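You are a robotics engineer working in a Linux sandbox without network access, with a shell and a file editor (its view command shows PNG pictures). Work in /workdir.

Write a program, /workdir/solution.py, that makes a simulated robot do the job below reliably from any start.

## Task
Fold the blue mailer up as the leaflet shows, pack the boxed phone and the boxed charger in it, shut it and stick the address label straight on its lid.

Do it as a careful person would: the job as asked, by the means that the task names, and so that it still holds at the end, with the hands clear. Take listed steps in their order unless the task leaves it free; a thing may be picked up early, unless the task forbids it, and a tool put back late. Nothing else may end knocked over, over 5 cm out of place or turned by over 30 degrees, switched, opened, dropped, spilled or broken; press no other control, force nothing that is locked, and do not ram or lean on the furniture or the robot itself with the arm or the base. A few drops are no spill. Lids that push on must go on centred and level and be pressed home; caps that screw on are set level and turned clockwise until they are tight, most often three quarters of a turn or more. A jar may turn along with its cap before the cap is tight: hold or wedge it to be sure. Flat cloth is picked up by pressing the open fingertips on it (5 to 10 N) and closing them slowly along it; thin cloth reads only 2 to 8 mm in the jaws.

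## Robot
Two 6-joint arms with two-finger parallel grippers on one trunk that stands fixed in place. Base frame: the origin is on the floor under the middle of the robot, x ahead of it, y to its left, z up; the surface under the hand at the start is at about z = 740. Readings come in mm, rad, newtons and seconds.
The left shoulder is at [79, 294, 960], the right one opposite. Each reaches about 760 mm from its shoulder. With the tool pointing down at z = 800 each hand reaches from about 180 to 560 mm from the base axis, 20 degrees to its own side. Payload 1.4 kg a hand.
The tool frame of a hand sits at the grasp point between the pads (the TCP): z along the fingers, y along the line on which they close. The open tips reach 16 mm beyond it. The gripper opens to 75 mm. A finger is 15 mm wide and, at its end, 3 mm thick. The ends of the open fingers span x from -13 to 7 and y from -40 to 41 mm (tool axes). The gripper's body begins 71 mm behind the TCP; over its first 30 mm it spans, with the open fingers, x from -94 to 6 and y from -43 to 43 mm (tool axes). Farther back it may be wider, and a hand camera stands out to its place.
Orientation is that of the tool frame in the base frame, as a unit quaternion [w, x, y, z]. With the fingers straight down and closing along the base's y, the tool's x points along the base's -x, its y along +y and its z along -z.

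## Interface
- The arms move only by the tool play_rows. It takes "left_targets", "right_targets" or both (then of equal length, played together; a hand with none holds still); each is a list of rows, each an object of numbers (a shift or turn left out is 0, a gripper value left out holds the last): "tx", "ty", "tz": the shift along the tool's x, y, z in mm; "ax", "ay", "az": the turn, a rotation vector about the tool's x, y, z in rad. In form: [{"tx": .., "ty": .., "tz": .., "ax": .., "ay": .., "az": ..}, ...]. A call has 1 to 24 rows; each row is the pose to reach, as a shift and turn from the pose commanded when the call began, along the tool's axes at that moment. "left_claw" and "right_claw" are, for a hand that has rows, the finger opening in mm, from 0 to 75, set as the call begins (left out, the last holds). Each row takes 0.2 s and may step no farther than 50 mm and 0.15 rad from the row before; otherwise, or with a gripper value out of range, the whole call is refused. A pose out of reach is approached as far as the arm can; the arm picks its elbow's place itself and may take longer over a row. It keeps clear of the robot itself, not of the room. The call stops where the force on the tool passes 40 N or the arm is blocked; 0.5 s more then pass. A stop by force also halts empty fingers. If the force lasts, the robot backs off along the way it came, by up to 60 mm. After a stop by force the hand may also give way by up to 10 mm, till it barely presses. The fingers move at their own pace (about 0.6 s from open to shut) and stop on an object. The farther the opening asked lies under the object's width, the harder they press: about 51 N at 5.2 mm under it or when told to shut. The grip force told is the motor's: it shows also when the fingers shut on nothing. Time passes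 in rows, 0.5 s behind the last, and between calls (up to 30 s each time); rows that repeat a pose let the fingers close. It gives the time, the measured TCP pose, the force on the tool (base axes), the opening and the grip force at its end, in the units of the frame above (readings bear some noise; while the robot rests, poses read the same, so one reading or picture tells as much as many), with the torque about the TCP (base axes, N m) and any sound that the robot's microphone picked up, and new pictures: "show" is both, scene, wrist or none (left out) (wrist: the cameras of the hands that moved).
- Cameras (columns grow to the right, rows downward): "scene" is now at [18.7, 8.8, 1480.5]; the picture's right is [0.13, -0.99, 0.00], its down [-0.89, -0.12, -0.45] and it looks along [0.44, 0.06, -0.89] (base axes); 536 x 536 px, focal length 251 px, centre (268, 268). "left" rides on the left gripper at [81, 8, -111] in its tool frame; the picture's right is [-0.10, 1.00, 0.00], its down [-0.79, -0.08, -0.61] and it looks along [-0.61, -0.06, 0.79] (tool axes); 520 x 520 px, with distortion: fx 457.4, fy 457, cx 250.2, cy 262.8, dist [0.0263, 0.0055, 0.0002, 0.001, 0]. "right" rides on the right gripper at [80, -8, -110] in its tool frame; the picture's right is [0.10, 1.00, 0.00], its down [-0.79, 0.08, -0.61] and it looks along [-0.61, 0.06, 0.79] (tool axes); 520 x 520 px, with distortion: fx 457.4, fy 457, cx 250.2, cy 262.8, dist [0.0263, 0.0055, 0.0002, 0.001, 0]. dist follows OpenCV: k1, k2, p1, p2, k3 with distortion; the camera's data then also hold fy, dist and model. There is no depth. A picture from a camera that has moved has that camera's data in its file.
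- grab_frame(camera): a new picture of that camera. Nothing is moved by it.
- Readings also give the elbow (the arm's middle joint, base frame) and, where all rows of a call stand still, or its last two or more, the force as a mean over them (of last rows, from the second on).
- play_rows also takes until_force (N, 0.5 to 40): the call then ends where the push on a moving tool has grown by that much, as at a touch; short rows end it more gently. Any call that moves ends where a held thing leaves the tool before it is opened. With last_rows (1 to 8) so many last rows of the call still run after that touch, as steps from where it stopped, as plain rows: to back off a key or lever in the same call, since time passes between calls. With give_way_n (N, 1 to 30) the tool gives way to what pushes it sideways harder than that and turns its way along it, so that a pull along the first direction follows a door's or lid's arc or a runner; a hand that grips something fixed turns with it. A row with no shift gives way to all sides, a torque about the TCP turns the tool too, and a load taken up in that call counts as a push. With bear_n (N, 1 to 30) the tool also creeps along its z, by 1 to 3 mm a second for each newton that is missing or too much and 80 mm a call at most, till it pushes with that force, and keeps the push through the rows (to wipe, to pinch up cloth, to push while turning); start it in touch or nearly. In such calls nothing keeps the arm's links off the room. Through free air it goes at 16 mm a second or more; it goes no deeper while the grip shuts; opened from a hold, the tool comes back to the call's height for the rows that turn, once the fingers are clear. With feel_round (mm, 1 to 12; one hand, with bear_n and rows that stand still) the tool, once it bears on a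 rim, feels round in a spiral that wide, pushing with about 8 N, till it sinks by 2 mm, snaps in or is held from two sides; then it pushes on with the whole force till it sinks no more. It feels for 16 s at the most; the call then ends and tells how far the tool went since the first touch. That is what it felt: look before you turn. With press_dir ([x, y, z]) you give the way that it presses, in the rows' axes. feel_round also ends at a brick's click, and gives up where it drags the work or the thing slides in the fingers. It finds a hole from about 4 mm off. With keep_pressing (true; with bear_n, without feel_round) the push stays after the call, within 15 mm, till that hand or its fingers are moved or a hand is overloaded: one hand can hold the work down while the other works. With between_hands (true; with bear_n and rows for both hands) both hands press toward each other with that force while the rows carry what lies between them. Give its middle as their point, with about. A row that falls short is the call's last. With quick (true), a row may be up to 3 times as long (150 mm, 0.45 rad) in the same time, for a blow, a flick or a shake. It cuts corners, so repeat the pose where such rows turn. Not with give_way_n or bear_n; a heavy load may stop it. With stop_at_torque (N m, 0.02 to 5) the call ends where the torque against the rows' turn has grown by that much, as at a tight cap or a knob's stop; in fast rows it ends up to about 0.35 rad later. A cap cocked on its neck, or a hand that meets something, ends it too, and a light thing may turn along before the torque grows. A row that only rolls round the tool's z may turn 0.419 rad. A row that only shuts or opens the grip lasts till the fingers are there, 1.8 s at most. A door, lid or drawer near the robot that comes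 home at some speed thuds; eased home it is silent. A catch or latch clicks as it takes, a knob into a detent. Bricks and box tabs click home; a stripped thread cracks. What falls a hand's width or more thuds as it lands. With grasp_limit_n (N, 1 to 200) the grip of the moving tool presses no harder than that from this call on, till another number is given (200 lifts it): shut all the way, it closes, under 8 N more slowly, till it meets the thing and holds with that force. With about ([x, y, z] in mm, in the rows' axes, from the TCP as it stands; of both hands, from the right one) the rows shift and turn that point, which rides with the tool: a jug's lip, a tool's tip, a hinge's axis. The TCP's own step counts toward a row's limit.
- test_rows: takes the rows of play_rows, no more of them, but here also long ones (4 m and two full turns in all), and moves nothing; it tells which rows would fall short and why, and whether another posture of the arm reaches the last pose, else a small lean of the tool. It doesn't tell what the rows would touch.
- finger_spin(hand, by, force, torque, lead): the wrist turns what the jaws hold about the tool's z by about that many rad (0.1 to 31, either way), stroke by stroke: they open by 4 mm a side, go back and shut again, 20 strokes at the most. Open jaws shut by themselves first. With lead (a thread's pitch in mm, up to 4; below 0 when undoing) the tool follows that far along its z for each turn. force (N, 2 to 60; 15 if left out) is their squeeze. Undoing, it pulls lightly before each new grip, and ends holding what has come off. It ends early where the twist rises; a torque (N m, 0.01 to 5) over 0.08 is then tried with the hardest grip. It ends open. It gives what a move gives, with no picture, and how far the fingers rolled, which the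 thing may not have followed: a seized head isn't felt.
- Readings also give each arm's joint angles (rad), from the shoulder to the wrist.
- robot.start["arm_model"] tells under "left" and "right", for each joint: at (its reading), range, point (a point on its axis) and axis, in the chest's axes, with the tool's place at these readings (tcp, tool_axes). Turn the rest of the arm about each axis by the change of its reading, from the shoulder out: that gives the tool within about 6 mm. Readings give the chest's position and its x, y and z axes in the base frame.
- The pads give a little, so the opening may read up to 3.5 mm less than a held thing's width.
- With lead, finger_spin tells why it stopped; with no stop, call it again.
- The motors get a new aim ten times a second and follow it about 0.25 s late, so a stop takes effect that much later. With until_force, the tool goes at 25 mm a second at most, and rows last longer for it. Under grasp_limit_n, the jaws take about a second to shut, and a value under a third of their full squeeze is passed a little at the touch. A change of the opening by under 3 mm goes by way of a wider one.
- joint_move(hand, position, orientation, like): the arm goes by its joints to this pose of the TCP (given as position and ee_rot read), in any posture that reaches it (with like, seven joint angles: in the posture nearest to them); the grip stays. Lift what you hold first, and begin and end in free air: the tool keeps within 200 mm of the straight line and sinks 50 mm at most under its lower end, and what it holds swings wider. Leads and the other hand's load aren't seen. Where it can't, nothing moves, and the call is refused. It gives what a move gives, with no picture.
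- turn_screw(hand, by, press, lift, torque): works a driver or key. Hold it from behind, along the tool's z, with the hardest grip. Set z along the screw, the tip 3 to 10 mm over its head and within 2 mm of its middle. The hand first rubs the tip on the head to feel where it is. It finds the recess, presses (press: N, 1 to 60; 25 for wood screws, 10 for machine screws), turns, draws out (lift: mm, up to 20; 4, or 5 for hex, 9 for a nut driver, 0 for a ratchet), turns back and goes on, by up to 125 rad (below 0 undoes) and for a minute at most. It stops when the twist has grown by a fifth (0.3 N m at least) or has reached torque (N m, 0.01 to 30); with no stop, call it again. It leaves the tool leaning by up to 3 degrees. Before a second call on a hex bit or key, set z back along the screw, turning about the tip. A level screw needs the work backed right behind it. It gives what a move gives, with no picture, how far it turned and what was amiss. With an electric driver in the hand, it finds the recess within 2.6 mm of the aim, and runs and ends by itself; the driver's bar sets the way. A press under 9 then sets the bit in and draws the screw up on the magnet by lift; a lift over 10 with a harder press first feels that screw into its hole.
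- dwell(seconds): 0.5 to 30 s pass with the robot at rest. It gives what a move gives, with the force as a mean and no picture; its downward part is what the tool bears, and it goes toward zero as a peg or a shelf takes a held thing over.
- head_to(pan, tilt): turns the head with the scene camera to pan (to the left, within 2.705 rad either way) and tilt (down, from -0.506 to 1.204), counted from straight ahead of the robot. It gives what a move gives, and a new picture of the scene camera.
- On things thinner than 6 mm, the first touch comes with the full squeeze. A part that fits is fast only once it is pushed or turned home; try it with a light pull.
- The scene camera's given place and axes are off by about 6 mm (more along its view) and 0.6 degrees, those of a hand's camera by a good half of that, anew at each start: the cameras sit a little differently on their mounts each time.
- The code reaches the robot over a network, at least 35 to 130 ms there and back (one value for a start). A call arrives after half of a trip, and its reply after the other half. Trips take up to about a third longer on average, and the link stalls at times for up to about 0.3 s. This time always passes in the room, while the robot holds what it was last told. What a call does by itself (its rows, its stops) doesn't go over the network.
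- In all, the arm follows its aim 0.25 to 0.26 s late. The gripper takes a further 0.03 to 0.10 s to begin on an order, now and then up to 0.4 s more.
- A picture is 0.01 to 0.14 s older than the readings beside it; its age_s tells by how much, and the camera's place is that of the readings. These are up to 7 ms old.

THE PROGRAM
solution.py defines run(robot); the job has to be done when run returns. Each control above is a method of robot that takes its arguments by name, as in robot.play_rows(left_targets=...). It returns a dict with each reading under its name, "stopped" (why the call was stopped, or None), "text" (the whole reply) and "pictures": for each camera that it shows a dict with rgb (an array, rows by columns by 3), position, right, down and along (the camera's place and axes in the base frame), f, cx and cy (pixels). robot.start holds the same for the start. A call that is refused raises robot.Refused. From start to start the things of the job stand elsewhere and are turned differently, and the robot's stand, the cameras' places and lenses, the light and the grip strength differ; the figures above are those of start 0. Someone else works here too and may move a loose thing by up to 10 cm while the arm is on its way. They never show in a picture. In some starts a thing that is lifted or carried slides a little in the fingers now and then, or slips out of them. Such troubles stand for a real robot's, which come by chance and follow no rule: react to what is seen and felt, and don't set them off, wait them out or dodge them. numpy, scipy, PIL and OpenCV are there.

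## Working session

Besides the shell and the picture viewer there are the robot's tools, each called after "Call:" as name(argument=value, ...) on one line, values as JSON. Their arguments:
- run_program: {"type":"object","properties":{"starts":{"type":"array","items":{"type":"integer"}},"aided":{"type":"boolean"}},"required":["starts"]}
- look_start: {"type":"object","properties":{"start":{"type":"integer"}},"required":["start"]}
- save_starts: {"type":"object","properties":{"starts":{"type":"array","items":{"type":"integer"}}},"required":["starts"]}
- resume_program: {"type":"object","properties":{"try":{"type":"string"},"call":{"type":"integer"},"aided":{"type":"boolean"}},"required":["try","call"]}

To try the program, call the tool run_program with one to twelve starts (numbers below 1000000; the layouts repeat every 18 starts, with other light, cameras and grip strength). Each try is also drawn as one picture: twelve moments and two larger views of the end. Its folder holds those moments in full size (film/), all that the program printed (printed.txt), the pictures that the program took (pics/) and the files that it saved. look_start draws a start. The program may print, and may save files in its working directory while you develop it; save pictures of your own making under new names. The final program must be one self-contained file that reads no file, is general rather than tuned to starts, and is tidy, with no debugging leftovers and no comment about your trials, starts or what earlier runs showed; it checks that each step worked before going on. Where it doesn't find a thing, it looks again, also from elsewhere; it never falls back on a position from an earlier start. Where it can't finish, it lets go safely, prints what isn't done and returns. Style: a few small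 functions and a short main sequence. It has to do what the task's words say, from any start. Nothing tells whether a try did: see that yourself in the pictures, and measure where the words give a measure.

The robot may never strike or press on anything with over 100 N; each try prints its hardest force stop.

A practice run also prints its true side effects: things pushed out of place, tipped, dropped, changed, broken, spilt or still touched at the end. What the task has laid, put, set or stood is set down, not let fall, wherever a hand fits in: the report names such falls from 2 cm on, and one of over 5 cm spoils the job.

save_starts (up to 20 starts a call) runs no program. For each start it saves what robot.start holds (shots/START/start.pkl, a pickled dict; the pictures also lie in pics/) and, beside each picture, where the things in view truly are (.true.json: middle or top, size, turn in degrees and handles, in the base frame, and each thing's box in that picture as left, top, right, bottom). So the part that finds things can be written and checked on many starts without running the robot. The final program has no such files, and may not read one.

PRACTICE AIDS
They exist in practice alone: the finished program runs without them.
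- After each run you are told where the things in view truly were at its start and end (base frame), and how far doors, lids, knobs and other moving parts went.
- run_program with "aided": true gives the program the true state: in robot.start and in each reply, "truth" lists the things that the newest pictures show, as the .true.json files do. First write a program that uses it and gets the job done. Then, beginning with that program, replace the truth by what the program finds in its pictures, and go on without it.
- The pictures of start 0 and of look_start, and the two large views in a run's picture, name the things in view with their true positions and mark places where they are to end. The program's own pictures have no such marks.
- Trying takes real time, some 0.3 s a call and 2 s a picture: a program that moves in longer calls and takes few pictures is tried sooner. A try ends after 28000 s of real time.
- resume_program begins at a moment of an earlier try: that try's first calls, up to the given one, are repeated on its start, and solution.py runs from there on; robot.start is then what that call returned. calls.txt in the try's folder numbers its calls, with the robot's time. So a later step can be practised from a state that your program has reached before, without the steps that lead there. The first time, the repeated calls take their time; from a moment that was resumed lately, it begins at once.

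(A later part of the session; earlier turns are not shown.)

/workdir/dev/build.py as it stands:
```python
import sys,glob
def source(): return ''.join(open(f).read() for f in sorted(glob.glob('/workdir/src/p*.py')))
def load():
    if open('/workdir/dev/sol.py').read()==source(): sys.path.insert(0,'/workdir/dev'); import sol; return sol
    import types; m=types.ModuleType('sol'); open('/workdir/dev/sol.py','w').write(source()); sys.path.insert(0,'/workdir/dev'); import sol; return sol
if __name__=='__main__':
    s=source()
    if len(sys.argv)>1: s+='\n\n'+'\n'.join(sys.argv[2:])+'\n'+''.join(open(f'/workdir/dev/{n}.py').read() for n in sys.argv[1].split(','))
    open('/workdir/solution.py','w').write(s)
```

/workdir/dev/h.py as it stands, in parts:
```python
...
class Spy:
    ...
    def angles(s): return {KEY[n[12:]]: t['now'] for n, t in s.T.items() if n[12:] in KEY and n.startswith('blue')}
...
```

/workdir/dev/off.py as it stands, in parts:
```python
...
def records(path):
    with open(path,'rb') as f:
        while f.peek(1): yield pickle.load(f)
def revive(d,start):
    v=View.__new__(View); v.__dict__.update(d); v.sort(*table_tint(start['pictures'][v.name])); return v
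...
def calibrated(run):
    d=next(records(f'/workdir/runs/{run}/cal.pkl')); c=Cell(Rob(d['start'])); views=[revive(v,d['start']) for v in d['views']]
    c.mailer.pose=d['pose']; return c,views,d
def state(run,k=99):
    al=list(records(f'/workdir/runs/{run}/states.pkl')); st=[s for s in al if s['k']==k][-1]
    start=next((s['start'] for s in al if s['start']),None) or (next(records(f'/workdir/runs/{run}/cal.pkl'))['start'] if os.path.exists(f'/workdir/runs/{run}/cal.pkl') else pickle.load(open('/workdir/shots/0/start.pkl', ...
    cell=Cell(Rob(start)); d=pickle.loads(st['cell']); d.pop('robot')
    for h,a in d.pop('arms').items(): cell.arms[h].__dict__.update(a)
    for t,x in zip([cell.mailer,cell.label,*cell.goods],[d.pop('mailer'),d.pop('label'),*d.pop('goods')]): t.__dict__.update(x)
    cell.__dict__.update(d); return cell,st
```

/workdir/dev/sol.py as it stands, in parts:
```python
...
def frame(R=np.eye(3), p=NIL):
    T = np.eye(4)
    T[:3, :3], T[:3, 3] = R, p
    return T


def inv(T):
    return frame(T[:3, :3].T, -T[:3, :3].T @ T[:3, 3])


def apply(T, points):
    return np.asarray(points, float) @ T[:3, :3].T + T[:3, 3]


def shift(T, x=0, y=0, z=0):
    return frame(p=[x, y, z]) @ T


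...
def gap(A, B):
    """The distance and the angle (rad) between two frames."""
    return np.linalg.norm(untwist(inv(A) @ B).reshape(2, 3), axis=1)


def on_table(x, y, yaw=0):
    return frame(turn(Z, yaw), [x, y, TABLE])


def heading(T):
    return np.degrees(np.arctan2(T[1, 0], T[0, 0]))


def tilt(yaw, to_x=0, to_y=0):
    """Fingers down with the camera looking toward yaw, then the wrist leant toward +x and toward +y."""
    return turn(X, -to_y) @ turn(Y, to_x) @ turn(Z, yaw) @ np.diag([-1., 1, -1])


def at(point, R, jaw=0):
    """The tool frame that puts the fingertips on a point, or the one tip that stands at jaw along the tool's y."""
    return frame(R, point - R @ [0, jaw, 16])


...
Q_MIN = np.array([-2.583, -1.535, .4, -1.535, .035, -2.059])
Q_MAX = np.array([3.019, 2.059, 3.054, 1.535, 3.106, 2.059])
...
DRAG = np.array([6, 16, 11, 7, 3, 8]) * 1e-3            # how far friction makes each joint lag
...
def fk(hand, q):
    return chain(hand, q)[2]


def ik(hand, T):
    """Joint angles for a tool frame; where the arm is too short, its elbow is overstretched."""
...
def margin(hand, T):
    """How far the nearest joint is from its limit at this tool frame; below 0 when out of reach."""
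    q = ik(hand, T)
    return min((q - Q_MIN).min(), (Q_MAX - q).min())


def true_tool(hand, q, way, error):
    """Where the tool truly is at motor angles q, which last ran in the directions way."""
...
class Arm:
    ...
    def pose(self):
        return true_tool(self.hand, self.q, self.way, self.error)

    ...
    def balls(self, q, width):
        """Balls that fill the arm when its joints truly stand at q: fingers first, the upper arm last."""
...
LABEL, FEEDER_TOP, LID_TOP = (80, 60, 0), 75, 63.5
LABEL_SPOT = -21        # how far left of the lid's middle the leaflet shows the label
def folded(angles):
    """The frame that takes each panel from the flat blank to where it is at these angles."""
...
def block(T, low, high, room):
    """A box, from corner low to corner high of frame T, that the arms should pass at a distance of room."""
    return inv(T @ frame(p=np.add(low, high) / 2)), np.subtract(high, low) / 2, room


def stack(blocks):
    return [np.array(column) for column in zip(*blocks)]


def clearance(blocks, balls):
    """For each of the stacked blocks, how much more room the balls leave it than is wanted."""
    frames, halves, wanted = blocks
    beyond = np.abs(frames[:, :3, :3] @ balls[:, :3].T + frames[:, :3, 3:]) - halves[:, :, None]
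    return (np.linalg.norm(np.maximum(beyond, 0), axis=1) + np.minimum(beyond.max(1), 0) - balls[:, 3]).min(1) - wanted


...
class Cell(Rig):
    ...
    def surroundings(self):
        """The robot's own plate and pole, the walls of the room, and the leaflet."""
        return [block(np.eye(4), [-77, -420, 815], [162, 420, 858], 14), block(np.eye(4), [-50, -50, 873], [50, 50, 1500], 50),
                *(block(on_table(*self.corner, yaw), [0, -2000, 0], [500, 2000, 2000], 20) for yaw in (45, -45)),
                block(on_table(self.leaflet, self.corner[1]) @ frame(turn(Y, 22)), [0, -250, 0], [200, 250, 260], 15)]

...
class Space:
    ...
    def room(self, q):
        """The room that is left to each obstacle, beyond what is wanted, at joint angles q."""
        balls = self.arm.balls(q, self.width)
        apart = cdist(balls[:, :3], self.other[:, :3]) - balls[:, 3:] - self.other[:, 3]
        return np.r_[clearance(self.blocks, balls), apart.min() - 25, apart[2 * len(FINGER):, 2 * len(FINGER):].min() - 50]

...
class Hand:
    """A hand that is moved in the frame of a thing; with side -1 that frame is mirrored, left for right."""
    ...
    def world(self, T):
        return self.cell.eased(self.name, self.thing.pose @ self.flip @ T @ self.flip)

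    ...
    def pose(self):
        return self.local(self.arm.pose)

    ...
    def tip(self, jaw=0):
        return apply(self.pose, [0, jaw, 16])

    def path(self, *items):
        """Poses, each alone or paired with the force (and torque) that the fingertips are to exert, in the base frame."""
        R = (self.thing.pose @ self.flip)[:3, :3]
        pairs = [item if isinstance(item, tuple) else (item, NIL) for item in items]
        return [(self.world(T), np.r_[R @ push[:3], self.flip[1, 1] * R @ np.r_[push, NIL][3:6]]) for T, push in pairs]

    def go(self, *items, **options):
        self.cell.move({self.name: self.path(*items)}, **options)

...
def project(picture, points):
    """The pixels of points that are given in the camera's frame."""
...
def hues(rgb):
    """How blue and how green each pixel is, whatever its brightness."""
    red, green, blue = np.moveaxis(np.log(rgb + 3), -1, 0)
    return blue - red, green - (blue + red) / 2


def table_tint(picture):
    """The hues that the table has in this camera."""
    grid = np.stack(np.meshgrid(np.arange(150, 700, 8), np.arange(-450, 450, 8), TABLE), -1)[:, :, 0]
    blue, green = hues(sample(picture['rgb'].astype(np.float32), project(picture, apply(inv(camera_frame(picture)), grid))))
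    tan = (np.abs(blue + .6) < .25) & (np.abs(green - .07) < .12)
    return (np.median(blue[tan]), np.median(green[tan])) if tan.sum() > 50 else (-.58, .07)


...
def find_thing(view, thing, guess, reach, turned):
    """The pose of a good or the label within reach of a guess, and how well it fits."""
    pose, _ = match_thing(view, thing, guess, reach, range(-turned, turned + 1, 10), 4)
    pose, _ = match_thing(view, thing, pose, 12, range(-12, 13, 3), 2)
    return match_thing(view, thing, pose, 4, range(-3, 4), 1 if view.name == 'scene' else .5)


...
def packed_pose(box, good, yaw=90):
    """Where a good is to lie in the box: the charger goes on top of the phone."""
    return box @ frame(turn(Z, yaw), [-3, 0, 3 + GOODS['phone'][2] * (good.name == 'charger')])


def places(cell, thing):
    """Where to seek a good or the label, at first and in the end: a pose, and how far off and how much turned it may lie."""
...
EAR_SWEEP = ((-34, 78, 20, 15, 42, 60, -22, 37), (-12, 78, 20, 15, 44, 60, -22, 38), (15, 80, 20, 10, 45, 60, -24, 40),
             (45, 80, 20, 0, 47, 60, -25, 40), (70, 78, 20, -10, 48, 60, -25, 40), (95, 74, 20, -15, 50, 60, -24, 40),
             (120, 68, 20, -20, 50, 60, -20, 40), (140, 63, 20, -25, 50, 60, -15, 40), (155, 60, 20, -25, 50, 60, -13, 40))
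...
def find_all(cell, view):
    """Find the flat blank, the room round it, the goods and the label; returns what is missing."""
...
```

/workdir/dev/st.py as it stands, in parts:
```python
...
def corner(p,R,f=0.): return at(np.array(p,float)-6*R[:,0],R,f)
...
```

```bash
cd /workdir; grep -n -i -B6 -A4 "leant" runs/090_start9/log.txt | cut -c1-200 | head -50; cd dev; python3 -c "import build; build.load()"; cat > /tmp/a.py <<'E'
import sys; sys.path.insert(0,'/workdir/dev')
from off import *
c,st=state('090_start9',7)
print(c.corner,c.leaflet,c.front,c.mailer.pose[:3,3],heading(c.mailer.pose))
S_=stack(c.surroundings())
for r in records('/workdir/runs/090_start9/servo.pkl'):
    n,hand,call,gq,q,aq,way,w,kw,f=r
    if hand=='right' and 'ear' in call and st['n']<=n<st['n']+22:
        a=c.arms[hand]
        T=true_tool(hand,q,way,a.error); G=true_tool(hand,gq,way,a.error)
        b=a.balls(ik(hand,T),0); g=a.balls(ik(hand,G),0)
        k=(b[:,0]-b[:,1]+b[:,3]*1.414).argmax()
        print(n,call,clearance(S_,b)[3],clearance(S_,g)[3],k,len(b),b[k],(q-gq)*1000)
E
python3 /tmp/a.py
```

```text
339-442 stand_by/travel:472          r [   5.8 -194.2  228.4] e[ 0.  -0.8 -4.9] w74 g0 r3 | M[365 -18 3.1] rbe=-8 F=83 lfe=84 B=68 lbe=-8 rfe=83
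340-444   TRACK ['s', 'r'] err [4.7 1.6 -0.2] F:84/83 rt:4/-0 rfe:80/83 li:4/-0 (1.5s)
341-=== 7 fold the right back ear (call 444, clock 912, real 933, cpu 97) M[365 -18 3.1] rbe=-8 F=83 lfe=84 B=68 lbe=-8 rfe=83
342-445 travel/travel:472            r [ 137.5 -123.1  120.5] e[-2.   0.9 -1.5] w0 g46 r2 | M[365 -18 3.3] rbe=-8 F=83 lfe=84 B=68 lbe=-8 rfe=83
343-446 fold_ear/right_wall:1232     r [  54.5 -123.   120.4] e[ 0.5 -1.  -1.6] w0 g47 r11 | M[365 -18 3.3] rw=14 rbe=-8 F=83 lfe=84 B=89 lbe=-8 rfe=83
344-447 fold_ear/right_wall:1233     r [  72.5 -164.5  134.5] e[ 0.5 -2.5 -2.5] w0 g46 r3 | M[365 -18 3.3] rbe=-8 F=83 lfe=84 B=83 lbe=-8 rfe=83
345:   ! 448 ['the right forearm leant on something, up to 4 N']
346-448 travel/travel:472            r [  94.5 -150.1   18.7] e[ 14.   -0.3 -16.3] w0 g46 r12 | M[365 -18 2.7] rbe=-8 F=83 lfe=84 B=83 lbe=-8 rfe=83
347:   ! 449 ['the right forearm leant on something, up to 7 N']
348-450 step/fold_ear:1216           r [  88.7 -113.8    7. ] e[  8.2   1.  -13. ] w0 g46 r1 | M[365 -18 2.8] rbe=-8 F=83 lfe=84 B=83 lbe=-8 rfe=83
349-451 step/fold_ear:1217           r [  79.  -126.3   18.4] e[ 9.5 -3.6 -1.6] w0 g46 r9 | M[365 -18 2.8] rbe=25 F=83 lfe=84 B=83 lbe=-8 rfe=83
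350-452 fold_ear/follow:546          r [  62.7 -126.3   31.4] e[ 9.9 -0.6 11.4] w0 g46 r3 | M[365 -18 2.8] rbe=17 F=83 lfe=84 B=81 lbe=-8 rfe=83
351-453 fold_ear/follow:546          r [  37.5 -127.7   25.4] e[-15.3  -2.    5.4] w0 g46 r15 | M[365 -18 2.8] rbe=17 F=83 lfe=84 B=81 lbe=-8 rfe=83
(np.float64(941.8392234160103), np.float64(29.543475259047227)) 634.3392234160103 199.33922341601027 [369.9 -16.4 740. ] 2.9130909970258334
446 fold_ear/right_wall:1232 115.47414612542087 117.28239495359861 38 50 [ 473.7 -190.5 1050.6   40. ] [-4.4  3.1  3.3 -6.3 -4.5 -0.5]
447 fold_ear/right_wall:1233 69.61305205096858 71.40749165069246 38 50 [ 496. -233. 1064.   40.] [-2.4  9.  -6.9  5.7  7.9 -4.4]
450 step/fold_ear:1216 -3.2644699867203144 -1.7351836190083532 38 50 [ 594.2 -237.9  854.6   40. ] [  2.4   4.   19.3 -83.5   3.2   1.1]
451 step/fold_ear:1217 -9.479889845422349 -4.263348653717003 38 50 [ 585.3 -255.6  860.8   40. ] [ -5.7 -15.    9.1 -50.3   9.7  -4.5]
452 fold_ear/follow:546 4.392440813059807 7.65667722053945 38 50 [ 556.2 -265.   878.9   40. ] [ -0.8 -35.4   1.6 -19.9   1.2  -6.4]
453 fold_ear/follow:546 14.201700680924205 7.65667722053945 38 50 [ 542.7 -264.6  862.6   40. ] [  1.6 -25.1  40.8  39.5  15.9 -14.2]
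454 fold_ear/follow:546 12.135703993666084 7.65667722053945 38 50 [ 544.3 -266.   853.7   40. ] [ -1.2  -7.6  47.7 -18.4  30.9  -4.2]
455 fold_ear/follow:546 38.17457758436183 34.952346457549766 38 50 [ 498.4 -275.1  865.1   40. ] [-3.5 14.7 13.  28.5 30.6 -0.1]
456 fold_ear/follow:546 33.212253959979876 34.952346457549766 38 50 [ 505.8 -274.7  882.9   40. ] [ -3.4 -15.9  -2.5  14.5 -69.6  17.7]
457 fold_ear/follow:546 29.558946648279175 34.952346457549766 38 50 [ 508.5 -277.2  885.    40. ] [ -8.9 -18.5   2.7 -35.9  17.4   9. ]
458 fold_ear/follow:546 72.44431387732868 69.30509180570095 38 50 [ 458.9 -266.1  890.1   40. ] [ 6.8 -0.4  3.8  9.4 -1.   5.3]
459 fold_ear/follow:546 93.57295993581857 91.70975497879891 38 50 [ 438.5 -256.6  895.4   40. ] [  4.2  -1.1   3.5   0.4 -12.7  -0.5]
460 step/fold_ear:1220 133.33885322548758 134.16327829675072 38 50 [ 416.6 -222.3  902.1   40. ] [ -1.5   7.   -2.8 -10.8   6.2   1.1]
461 step/fold_ear:1221 142.82048904261217 144.4124396294551 38 50 [ 378.2 -247.3  946.9   40. ] [-6.2  1.3  1.3 -4.8  4.5 -8.4]
465 fold_ear/right_wall:1232 116.40745013152622 117.28239495359867 38 50 [ 473.9 -189.  1051.1   40. ] [-1.3  4.   1.3 -9.6  1.3 -3.4]
```

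```bash
cd /workdir; cat > /tmp/e.py <<'E'
import sys; sys.path.insert(0,'/workdir/dev'); from sub import sub
sub('p3_see','''    """Where to seek a good or the label, at first and in the end: a pose, and how far off and how much turned it may lie."""
    box, x, y = cell.mailer.pose, cell.front, cell.corner[1]
    if thing is cell.label:
        return ([(shift(on_table(x + 170, y + 370), z=FEEDER_TOP), 160, 50)]
                + [(box @ frame(p=[0, LABEL_SPOT, LID_TOP]), 60, 40)] * int(cell.angles['lid'] > 80))
    return [(on_table(x + 220, y - 330), 280, 90)] + [(packed_pose(box, thing), 40, 30)] * (len(cell.seated) == 2)
''','''    """Where to seek a good or the label, its final place first: a pose, and how far off and how much turned it may lie."""
    box, near, far, y = cell.mailer.pose, cell.front - 30, cell.leaflet - 25, cell.corner[1]
    if thing is cell.label:
        return ([(box @ frame(p=[0, LABEL_SPOT, LID_TOP]), 60, 40)] * int(cell.angles['lid'] > 80)
                + [(shift(on_table(near + 200, y + 370), z=FEEDER_TOP), 160, 50)])
    return [(packed_pose(box, thing), 40, 30)] * (len(cell.seated) == 2) + [(on_table((near + far) / 2, y - 330), (far - near) / 2, 90)]
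''')
sub('p3_see','''        if not thing.sure:
            pose, score = max((find_thing(view, thing, *place) for place in places(cell, thing)), key=lambda option: option[1])
            if score > .36:
''','''        for place in places(cell, thing):
            pose, score = (None, 0) if thing.sure else find_thing(view, thing, *place)
            if score > .36:
''')
sub('p2_world','''        """Lower the fingertips to T, again if they land too far off, and bear on them."""
        push = np.array(push, float)
        for _ in range(3):
            self.go(shift(T, z=6), step=10, settle=1)
            self.go(shift(T, z=-1), (shift(T, z=-1), .15 * push), (T, .4 * push), (T, push), step=3.5)
            miss = (self.tip() - apply(T, 16 * Z))[:2]
            if np.linalg.norm(miss) < within:
                break
            self.go(T, shift(T, z=12), step=6)
        else:
            self.go(shift(T, z=-1), (T, .4 * push), (T, push), step=3.5)
''','''        """Lower the fingertips to T and bear on them; if they land too far off, do it again with that allowed for."""
        push, spot = np.array(push, float), apply(T, 16 * Z)
        for last in (False, False, True):
            self.go(shift(T, z=6), step=10, settle=1)
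            self.go(shift(T, z=-1), (shift(T, z=-1), .15 * push), (T, .4 * push), (T, push), step=3.5)
            miss = (self.tip() - spot)[:2]
            if last or np.linalg.norm(miss) < within:
                break
            self.go(T, shift(T, z=12), step=6)
            T = shift(T, *np.clip(-.7 * miss, -7, 7))
''')
sub('p2_world','''        return [block(np.eye(4), [-77, -420, 815], [162, 420, 858], 14), block(np.eye(4), [-50, -50, 873], [50, 50, 1500], 50),
                *(block(on_table(*self.corner, yaw), [0, -2000, 0], [500, 2000, 2000], 20) for yaw in (45, -45)),''','''        return [PLATE, block(np.eye(4), [-50, -50, 873], [50, 50, 1500], 50),
                *(block(on_table(*self.corner, yaw), [0, -2000, 0], [500, 2000, 2000], 38) for yaw in (45, -45)),''')
sub('p2_world',"np.maximum(-10 - room, 0).sum() / 4","np.maximum([0, -10, -8, -8, -10] - room, 0).sum() / 4")
BL='''def block(T, low, high, room):
    """A box, from corner low to corner high of frame T, that the arms should pass at a distance of room."""
    return inv(T @ frame(p=np.add(low, high) / 2)), np.subtract(high, low) / 2, room


def stack(blocks):
    return [np.array(column) for column in zip(*blocks)]


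def clearance(blocks, balls):
    """For each of the stacked blocks, how much more room the balls leave it than is wanted."""
    frames, halves, wanted = blocks
    beyond = np.abs(frames[:, :3, :3] @ balls[:, :3].T + frames[:, :3, 3:]) - halves[:, :, None]
    return (np.linalg.norm(np.maximum(beyond, 0), axis=1) + np.minimum(beyond.max(1), 0) - balls[:, 3]).min(1) - wanted


'''
sub('p2_world',BL,'')
sub('p1_arm','''# ---------------------------------------------------------------- the arms

''',BL+'''# ---------------------------------------------------------------- the arms

PLATE = block(np.eye(4), [-77, -420, 815], [162, 420, 858], 14)     # the robot's own, which it lets no aim come near
''')
sub('p1_arm','''        return fk(self.hand, np.clip(q + DRAG * self.way + give, Q_MIN + .02, Q_MAX - .02))
''','''        q = np.clip(q + DRAG * self.way + give, Q_MIN + .02, Q_MAX - .02)
        return shift(fk(self.hand, q), np.clip(-clearance(stack([PLATE]), self.balls(q, self.width))[0], 0, 15))
''')
sub('p6_main',"(282 if","(274 if")
sub('p6_main',"cell.corner[1] - 535","cell.corner[1] - 550")
sub('p6_main',"< [15, 22, 6.5]).all():","< [np.clip(cell.place[0, 3] - 320, 5, 15), 22, 6.5]).all():")
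sub('p4_fold',"tilt(90, 0, -30)), 70, [0, 0, -22, 0, 264, 0], 30)","tilt(90, 0, -30)), 66, [0, 0, -22, 0, 264, 0], 30)")
sub('p4_fold',"at([0, -205, 3], tilt(90","at([2, -205, 3], tilt(90")
E
python3 /tmp/e.py; cd dev; python3 -c "import build; build.load()"; cat dry.py | head -70; nproc
```

```text
"""offline dry run of the opening with a perfect robot (no pictures but the start's)"""
import os,glob,build,pickle,json,time,sys; S=build.load(); from sol import *
np.set_printoptions(precision=1,suppress=True,linewidth=200)
class Fake:
    class Refused(Exception): pass
    def __init__(s,k):
        s.start=pickle.load(open(f'/workdir/shots/{k}/start.pkl','rb')); s.k=k; s.T={h:read_tool(s.start,h) for h in SIDE}; s.w=dict.fromkeys(SIDE,75); s.n=s.rows=0
    def reply(s):
        r=dict(text='heard: click',stopped=None); s.n+=1
        for h in SIDE:
            a=s.cell.arms[h]; T=fk(h,a.goal_q) if s.soft else s.T[h]
            r.update({h+'_position':T[:3,3],h+'_ee_rot':np.roll(Rotation.from_matrix(T[:3,:3]).as_quat(),1),h+'_width':s.w[h],h+'_finger_force':18})
        return r
    def joint_move(s,hand,position,orientation):
        s.T[hand]=frame(Rotation.from_quat(np.roll(orientation,-1)).as_matrix(),position); s.soft=False; return s.reply()
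    def play_rows(s,**kw):
        s.soft=True
        for h in SIDE:
            s.w[h]=kw.get(h+'_claw',s.w[h]); s.rows+=len(kw.get(h+'_targets',[]))
        return s.reply()
    def grab_frame(s,camera):
        for f in sorted(glob.glob(f'/workdir/runs/*_start{s.k}/cal.pkl')): return dict(pictures=dict(scene=pickle.load(open(f,'rb'))['views'][0]['picture']))
        try: return pickle.load(open(f'/workdir/runs/076_start{s.k}/survey.pkl','rb'))
        except OSError: return s.start
import traceback
NAMES=['table','plate','pole','wallL','wallR','leaflet','feeder','phone','charger']+list(PANELS)+['other','otherbody']
_move=Rig.move; BAD={}
def move(cell,paths,**kw):
    for h,p in paths.items(): check(cell,h,p,**kw)
    _move(cell,paths,**kw)
def check(cell,hand,path,**kw):
    fr=[f for f in traceback.extract_stack() if f.name not in('move','check','together','go','<lambda>','<module>')]; trav=fr[-1].name=='travel'
    who=[f for f in fr if f.name not in('travel','press','lift','follow','approach')][-1]; key=f'{who.name}:{who.lineno} {hand[0]}'+(' T' if trav else '')
    sp=Space(cell,hand,kw.get('jaws') or cell.arms[hand].width)
    for T,_ in path:
        m=margin(hand,T); r=sp.room(ik(hand,T)); b=BAD.setdefault(key,{})
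        if m<.05: b['reach']=min(b.get('reach',9),round(m,2))
        for n,v,lim in zip(NAMES,r,[-18,-8,-10,-8,-8,-8,-8]+[-9 if trav else -99]*19+[-15,-25]):
            if v<lim: b[n]=min(b.get(n,9),round(v))
Rig.move=move
def look(cell,doubt=()):
    free=[hand for hand in SIDE if not cell.held or hand!=cell.held[0]]
    for hand in sorted(free,key=lambda hand:cell.arms[hand].goal[2,3]): stand_by(cell,hand)
S.has_moved=lambda *a:False; S.look=look; S.calibrate=lambda c,v:None; S.approach=lambda h,T,j:h.travel(T,j); S.find_closely=lambda *a:0
mv=Rig.play
class V:
    def __init__(s,*a): pass
for k in map(int,sys.argv[1:]):
    r=Fake(k); c=r.cell=Cell(r); t=time.time(); BAD.clear(); S.View=View
    scene=seek(c,find_all); c.place=working_place(c); print('start',k,c.mailer.pose[:2,3],round(heading(c.mailer.pose)),'->',c.place[:2,3],'corner',np.array(c.corner),'front',round(c.front),'leaflet',round(c.leaflet)); S.View=V
    try:
        hand_views(c); line_up(c); print('prepared',r.n,r.rows,f'{time.time()-t:.0f}s')
        for what,action,aims,done in __import__('itertools').islice(job(c),int(os.environ.get('N',99))):
            line_up(c)
            if what.startswith('pack'): 
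                def play(cell,a,*p,**o):
                    if o.get('right_claw')==0 and o.get('grasp_limit_n')==32: o['right_claw']=GOODS[what.split()[-1]][1]
                    mv(cell,a,**o)
                Rig.play=play; action(); Rig.play=mv; action.args[1].placed=True
            else:
                action()
                c.angles.update(aims); look(c)
    except Trouble as e: print('TROUBLE',e,traceback.format_exc().splitlines()[-8:-3:2])
    print('calls',r.n,'rows',r.rows,f'{time.time()-t:.0f}s')
    for key,b in BAD.items():
        b={k:v for k,v in b.items() if k in NAMES[1:9]+['reach'] or v<-30}
        if b: print('  ',key,' '.join(f'{k}:{v}' for k,v in b.items()))
2Traceback (most recent call last):
  File "/tmp/e.py", line 2, in <module>
    sub('p3_see','''    """Where to seek a good or the label, at first and in the end: a pose, and how far off and how much turned it may lie."""
    ~~~^^^^^^^^^^^^^^^^^^^^^^^^^^^^^^^^^^^^^^^^^^^^^^^^^^^^^^^^^^^^^^^^^^^^^^^^^^^^^^^^^^^^^^^^^^^^^^^^^^^^^^^^^^^^^^^^^^^^^^^^^^^^^^^^^^^^^^^^^^
        box, x, y = cell.mailer.pose, cell.front, cell.corner[1]
        ^^^^^^^^^^^^^^^^^^^^^^^^^^^^^^^^^^^^^^^^^^^^^^^^^^^^^^^^
    ...<9 lines>...
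        return [(packed_pose(box, thing), 40, 30)] * (len(cell.seated) == 2) + [(on_table((near + far) / 2, y - 330), (far - near) / 2, 90)]
        ^^^^^^^^^^^^^^^^^^^^^^^^^^^^^^^^^^^^^^^^^^^^^^^^^^^^^^^^^^^^^^^^^^^^^^^^^^^^^^^^^^^^^^^^^^^^^^^^^^^^^^^^^^^^^^^^^^^^^^^^^^^^^^^^^^^^
    ''')
    ^^^^
  File "/workdir/dev/sub.py", line 2, in sub
    f='/workdir/src/'+{1:'p1_arm',2:'p2_world',3:'p3_see',4:'p4_fold',5:'p5_pack',6:'p6_main'}[f]+'.py'
                      ~~~~~~~~~~~~~~~~~~~~~~~~~~~~~~~~~~~~~~~~~~~~~~~~~~~~~~~~~~~~~~~~~~~~~~~~^^^
KeyError: 'p3_see'
```

```bash
cd /workdir; sed -i -E "s/sub\('p([1-6])_[a-z]+',/sub(\1,/" /tmp/e.py; python3 /tmp/e.py; cd dev; python3 -c "import build; build.load()"; (python3 dry.py 9 > /tmp/d9.txt 2>&1 &  python3 dry.py 15 > /tmp/d15.txt 2>&1; wait); cat /tmp/d9.txt /tmp/d15.txt
```

```text
start 9 [325.9  35.5] -30 -> [361.9 -24.2] corner [938.4  33. ] front 201 leaflet 636
prepared 63 711 14s
calls 510 rows 4102 68s
   slide_mailer:1055 l T feeder:-19
   slide_mailer:1057 l feeder:-11
   fold_ear:1216 r T wallR:-35
   fold_ear:1218 r wallR:-10
   start_side:1253 l feeder:-9
   set_down:1493 r T phone:-13
   take_label:1572 l feeder:-10
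Traceback (most recent call last):
  File "/workdir/dev/dry.py", line 50, in <module>
    scene=seek(c,find_all); c.place=working_place(c); print('start',k,c.mailer.pose[:2,3],round(heading(c.mailer.pose)),'->',c.place[:2,3],'corner',np.array(c.corner),'front',round(c.front),'leaflet',round(c.leaflet)); S.View=V
  File "/workdir/dev/sol.py", line 829, in seek
    cell.robot.head_to(pan=pan + aside, tilt=dip - up)
    ^^^^^^^^^^^^^^^^^^
AttributeError: 'Fake' object has no attribute 'head_to'
```

```bash
cd /workdir/dev; cat > /tmp/a.py <<'E'
import sys; sys.path.insert(0,'/workdir/dev')
from off import *
for f in sorted(glob.glob('/workdir/runs/*_start15/cal.pkl')):
    c,views,d=calibrated(f.split('/')[-2]); v=views[0]
    print(f,find_all(c,v),c.front,c.leaflet,c.corner)
    for t in (*c.goods,c.label):
        for p in places(c,t): P,s=find_thing(v,t,*p); print(t.name,P[:3,3],s)
c,st=state('090_start9',7)
h=Hand(c,'right',-1); S_=stack(c.surroundings())
for angle,leaning,*tilts in EAR_SWEEP[:4]:
    ear=('back ear',1); panel=folded({'back':leaning,ear:angle})[ear]
    T=at(apply(panel,[69,125,-6]),tilt(*tilts[:3])); T=shift(T,z=max(0,20-apply(T,16*Z)[2]))
    for P in ([shift(T,0,35,15),T] if angle<-30 else [T]):
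        W=h.world(P); R=c.mailer.pose@h.flip@P@h.flip
        print(angle,apply(P,16*Z),clearance(S_,h.arm.balls(ik('right',R),0))[3],clearance(S_,h.arm.balls(ik('right',W),0))[3],np.degrees(gap(R,W)[1]),margin('right',W))
E
python3 /tmp/a.py
```

```text
/workdir/runs/078_start15/cal.pkl ['phone'] 189.3511410091699 589.3511410091699 (np.float64(899.3511410091699), np.float64(76.76393202250023))
phone [ 253.6 -267.9  740. ] 0.3488541543483734
charger [ 448.9 -205.1  740. ] 0.6610433459281921
label [289.2 405.6 815. ] 0.8749303221702576
/workdir/runs/090_start15/cal.pkl ['phone'] 189.3511410091699 589.3511410091699 (np.float64(899.3511410091699), np.float64(76.76393202250023))
phone [ 253.6 -267.9  740. ] 0.3530175983905792
charger [ 448.9 -205.   740. ] 0.6556215882301331
label [289.2 405.6 815. ] 0.8792639374732971
-34 [ 80.4 149.8  35. ] -48.56337353802439 -21.726773351713632 15.999999999999995 0.17087247934360383
-34 [ 80.4 114.8  20. ] -20.8246816279692 -4.546075266576281 10.0 0.2494934048662536
-12 [ 69.5 122.7  20. ] -22.716426189044796 -7.092048721338301 10.0 0.30723051822453007
15 [ 52.8 125.7  20. ] -10.379946514042103 -7.3673494808191435 1.9999999999999993 0.5632770827328253
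45 [ 35.5 120.1  22. ] 16.948998613452545 16.948998613452545 0.0 0.7155397660039379
```

```bash
cd /workdir/dev; cat > /tmp/a.py <<'E'
import sys; sys.path.insert(0,'/workdir/dev')
from off import *
seen=set()
for f in sorted(glob.glob('/workdir/runs/0[789]*_start*/cal.pkl'))[::-1]:
    k=f.split('start')[1].split('/')[0]
    if k in seen: continue
    seen.add(k)
    c,views,d=calibrated(f.split('/')[-2]); v=views[0]; find_all(c,v); out=[]
    for t in (*c.goods,c.label):
        p=places(c,t)[-1]; P,s=find_thing(v,t,*p)
        w=revive(d['views'][0],d['start'])
        cor=np.array([[x,y,z] for x in (-.55,.55) for y in (-.6,.6) for z in (0,1)])*t.size
        px=cv2.convexHull(np.int32(project(w.picture,apply(inv(w.camera)@P,cor))))
        for im,val in ((w.green,0),(w.white,0),(w.orange,0),(w.table,t.name!='label')): cv2.fillConvexPoly(im,px,float(val))
        Q,s2=find_thing(w,t,*p); out.append(f'{t.name} {s:.2f}/{s2:.2f}')
    print(k,*out)
E
python3 /tmp/a.py; grep -h "find scene" /workdir/runs/090_start{2,4}/log.txt | tail -32 | cut -c1-80
```

```text
7 phone 0.55/0.32 charger 0.74/0.50 label 0.88/0.42
3 phone 0.58/0.32 charger 0.73/0.52 label 0.87/0.51
10 phone 0.55/0.32 charger 0.71/0.47 label 0.87/0.42
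0 phone 0.53/0.32 charger 0.73/0.52 label 0.84/0.51
9 phone 0.36/0.31 charger 0.71/0.52 label 0.88/0.44
4 phone 0.55/0.31 charger 0.73/0.51 label 0.82/0.42
2 phone 0.55/0.31 charger 0.73/0.66 label 0.83/0.43
17 phone 0.64/0.33 charger 0.71/0.54 label 0.74/0.46
16 phone 0.57/0.31 charger 0.73/0.58 label 0.83/0.43
15 phone 0.35/0.33 charger 0.66/0.59 label 0.88/0.43
13 phone 0.51/0.33 charger 0.74/0.65 label 0.81/0.40
12 phone 0.44/0.30 charger 0.71/0.60 label 0.89/0.42
11 phone 0.42/0.31 charger 0.71/0.53 label 0.78/0.43
8 phone 0.53/0.31 charger 0.72/0.56 label 0.77/0.43
6 phone 0.42/0.33 charger 0.70/0.47 label 0.79/0.44
5 phone 0.59/0.26 charger 0.66/0.57 label 0.86/0.42
14 phone 0.52/0.32 charger 0.71/0.62 label 0.89/0.44
1 phone 0.58/0.30 charger 0.74/0.54 label 0.88/0.42
      find scene charger [745.9 -59.1 740. ] -5 score 0.71
      find scene charger [363.9  45.5 762. ] 87 score 0.56
      find scene charger [745.9 -59.1 740. ] -5 score 0.71
      find scene charger [364.   45.2 762. ] 88 score 0.56
      find scene charger [745.9 -59.1 740. ] -5 score 0.71
      find scene charger [365.   46.2 762. ] 88 score 0.56
      find scene phone [ 370.1 -298.7  740. ] -26 score 0.56
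      find scene charger [ 552.8 -324.8  740. ] 60 score 0.74
      find scene label [473.9 424.  815. ] -15 score 0.82
      find scene phone [ 365.1 -305.2  740. ] -26 score 0.56
      find scene charger [ 549.9 -330.7  740. ] 60 score 0.73
      find scene label [466.  424.1 815. ] -14 score 0.80
      find scene phone [ 365.1 -305.2  740. ] -26 score 0.56
      find scene charger [ 549.9 -330.7  740. ] 60 score 0.73
      find scene charger [ 516.1 -330.9  740. ] 61 score 0.73
      find scene phone [ 365.4 -332.8  740. ] -26 score 0.56
      find scene phone [373.1  25.2 740. ] -91 score 0.55
      find scene phone [371.5  25.5 743. ] 90 score 0.55
      find scene charger [778.3 -92.8 740. ] -7 score 0.71
      find scene charger [372.5  40.3 762. ] 91 score 0.62
      find scene charger [778.3 -92.8 740. ] -7 score 0.71
      find scene charger [372.5  40.5 762. ] 91 score 0.62
      find scene charger [778.3 -92.8 740. ] -7 score 0.71
      find scene charger [372.8  40.4 762. ] 91 score 0.62
      find scene charger [778.3 -92.8 740. ] -7 score 0.71
      find scene charger [372.6  40.5 762. ] 91 score 0.62
      find scene charger [779.1 -93.9 740. ] -7 score 0.70
      find scene charger [372.8  39.5 762. ] 91 score 0.62
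      find scene charger [778.3 -92.8 740. ] -7 score 0.70
      find scene charger [372.6  40.5 762. ] 91 score 0.62
      find scene charger [779.3 -92.9 740. ] -7 score 0.71
      find scene charger [372.7  41.4 762. ] 93 score 0.62
```

```bash
cd /workdir/dev; cat > /tmp/a.py <<'E'
import sys; sys.path.insert(0,'/workdir/dev')
from off import *
rows=[]
for run in ('090_start15','090_start9','090_start2'):
    c,views,d=calibrated(run); v=views[0]; find_all(c,v); im=v.picture['rgb'].copy()
    m=np.uint8(np.dstack([v.white*255+v.orange*255+v.table*90,v.green*255+v.white*255+v.table*60+v.orange*128,v.white*255+v.card*255]).clip(0,255))
    for t in c.goods:
        p=places(c,t)[-1]; P,s=find_thing(v,t,*p)
        w=revive(d['views'][0],d['start'])
        cor=np.array([[x,y,z] for x in (-.55,.55) for y in (-.6,.6) for z in (0,1)])*t.size
        px=cv2.convexHull(np.int32(project(w.picture,apply(inv(w.camera)@P,cor))))
        for I,val in ((w.green,0),(w.white,0),(w.orange,0),(w.table,t.name!='label')): cv2.fillConvexPoly(I,px,float(val))
        Q,s2=find_thing(w,t,*p); print(run,t.name,Q[:3,3],s2)
        cv2.polylines(m,[cv2.convexHull(np.int32(project(w.picture,apply(inv(w.camera)@Q,cor))))],1,(255,0,255))
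    rows.append(np.vstack([cv2.resize(x[140:400,270:500],None,fx=2,fy=2,interpolation=cv2.INTER_NEAREST) for x in (im,m)]))
cv2.imwrite('/workdir/v/a.png',np.hstack(rows)[...,::-1])
E
python3 /tmp/a.py
```

```text
090_start15 phone [ 502.7 -361.1  740. ] 0.3316345810890198
090_start15 charger [ 278.8 -265.   740. ] 0.59055495262146
090_start9 phone [ 603.5 -346.   740. ] 0.31151050329208374
090_start9 charger [ 261.1 -304.7  740. ] 0.5189222693443298
090_start2 phone [ 614.8 -328.3  740. ] 0.3069218397140503
090_start2 charger [ 386.3 -272.2  740. ] 0.6627955436706543
```

View /workdir/v/a.png

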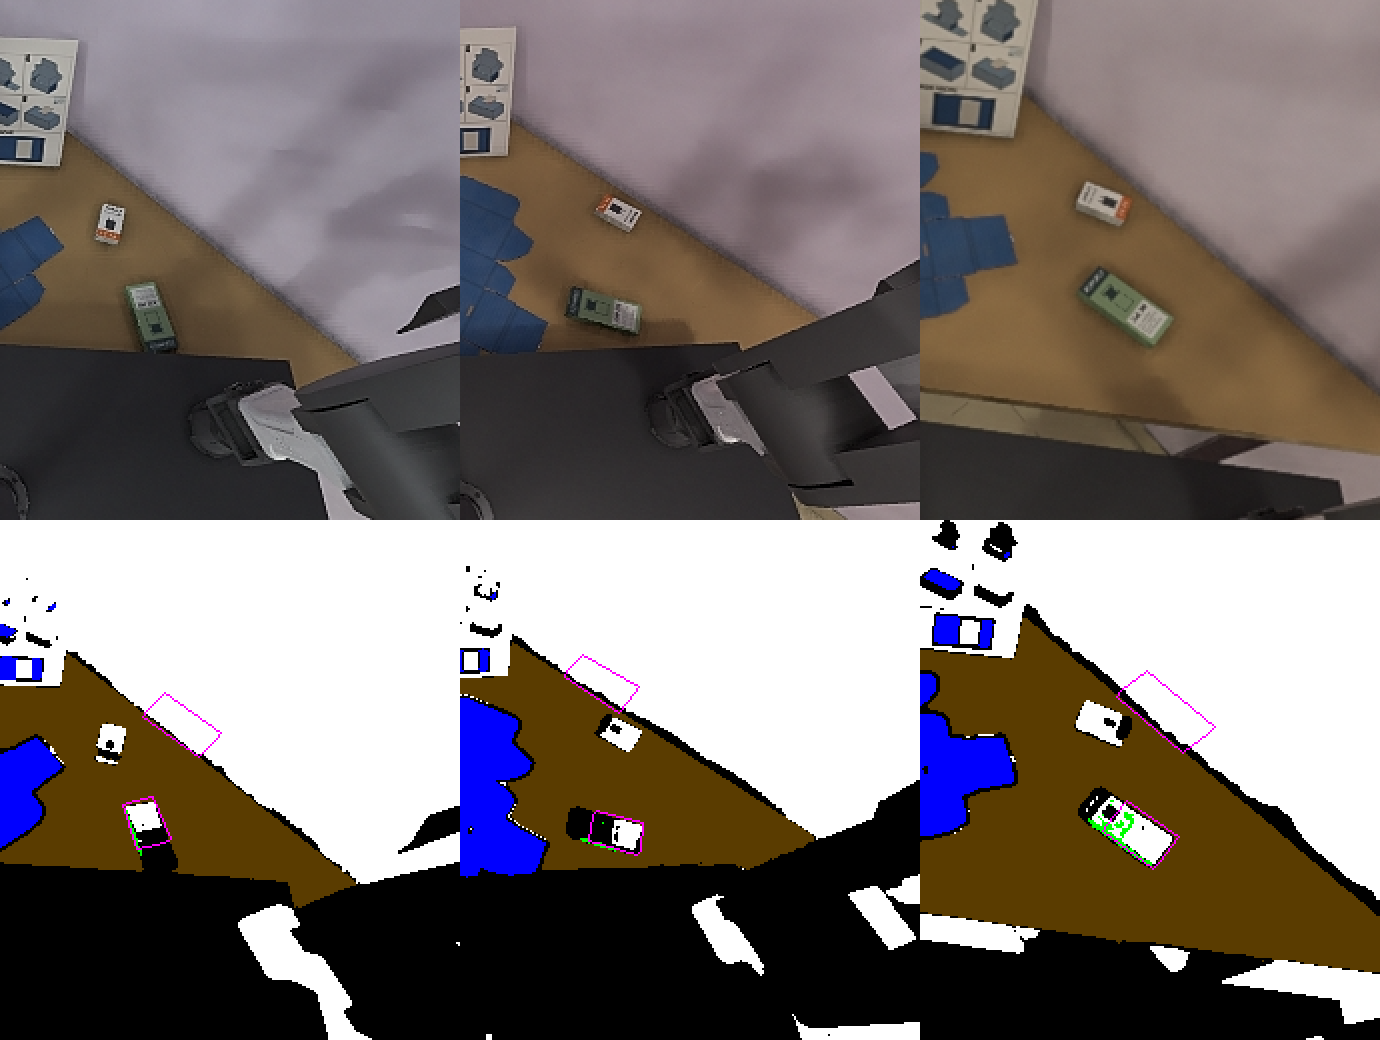

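```bash
cd /workdir/dev; cat > /tmp/a.py <<'E'
import sys; sys.path.insert(0,'/workdir/dev')
from off import *
seen=set(); import matplotlib
E
cat > /tmp/a.py <<'E'
import sys; sys.path.insert(0,'/workdir/dev')
from off import *
seen=set(); P_=[]
canvas=np.full((3*400,6*240,3),255,np.uint8); n=0
for f in sorted(glob.glob('/workdir/runs/0[789]*_start*/cal.pkl'))[::-1]:
    k=f.split('start')[1].split('/')[0]
    if k in seen: continue
    seen.add(k)
    c,views,d=calibrated(f.split('/')[-2]); v=views[0]; find_all(c,v)
    rgb=cv2.GaussianBlur(v.picture['rgb'].astype(np.float32),(0,0),.7); b,g=hues(rgb); tb,tg=table_tint(d['start']['pictures']['scene']); b,g=b-tb,g-tg
    cell=canvas[n//6*400:n//6*400+400,n%6*240:n%6*240+240]; n+=1
    def put(mask,col):
        for x,y in zip(b[mask][:4000],g[mask][:4000]):
            u,w=int((x+.6)*130),int(200-y*550)
            if 0<=u<240 and 0<=w<400: cell[w,u]=col
    rng=np.random.default_rng(0)
    put((v.white>0)&(rng.random(b.shape)<.02),(150,150,150)); put((v.table>0)&(rng.random(b.shape)<.05),(200,160,60))
    for t,col in zip(c.goods,((0,150,0),(255,0,0))):
        P,s=find_thing(v,t,*places(c,t)[-1])
        cor=np.array([[x,y,1] for x in (-.45,.45) for y in (-.4,.4)])*t.size
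        m=np.zeros(b.shape,np.uint8); cv2.fillConvexPoly(m,cv2.convexHull(np.int32(project(v.picture,apply(inv(v.camera)@P,cor)))),1); put(m>0,col)
    cv2.line(cell,(78,0),(78,399),(0,0,255)); cv2.line(cell,(0,200),(239,200),(0,0,255)); cv2.line(cell,(0,145),(239,145),(200,200,255)); cv2.putText(cell,k,(5,20),0,.6,(0,0,0)); cv2.rectangle(cell,(0,0),(239,399),(0,0,0))
cv2.imwrite('/workdir/v/a.png',canvas[...,::-1])
E
python3 /tmp/a.py
```

```text
(no output)
```

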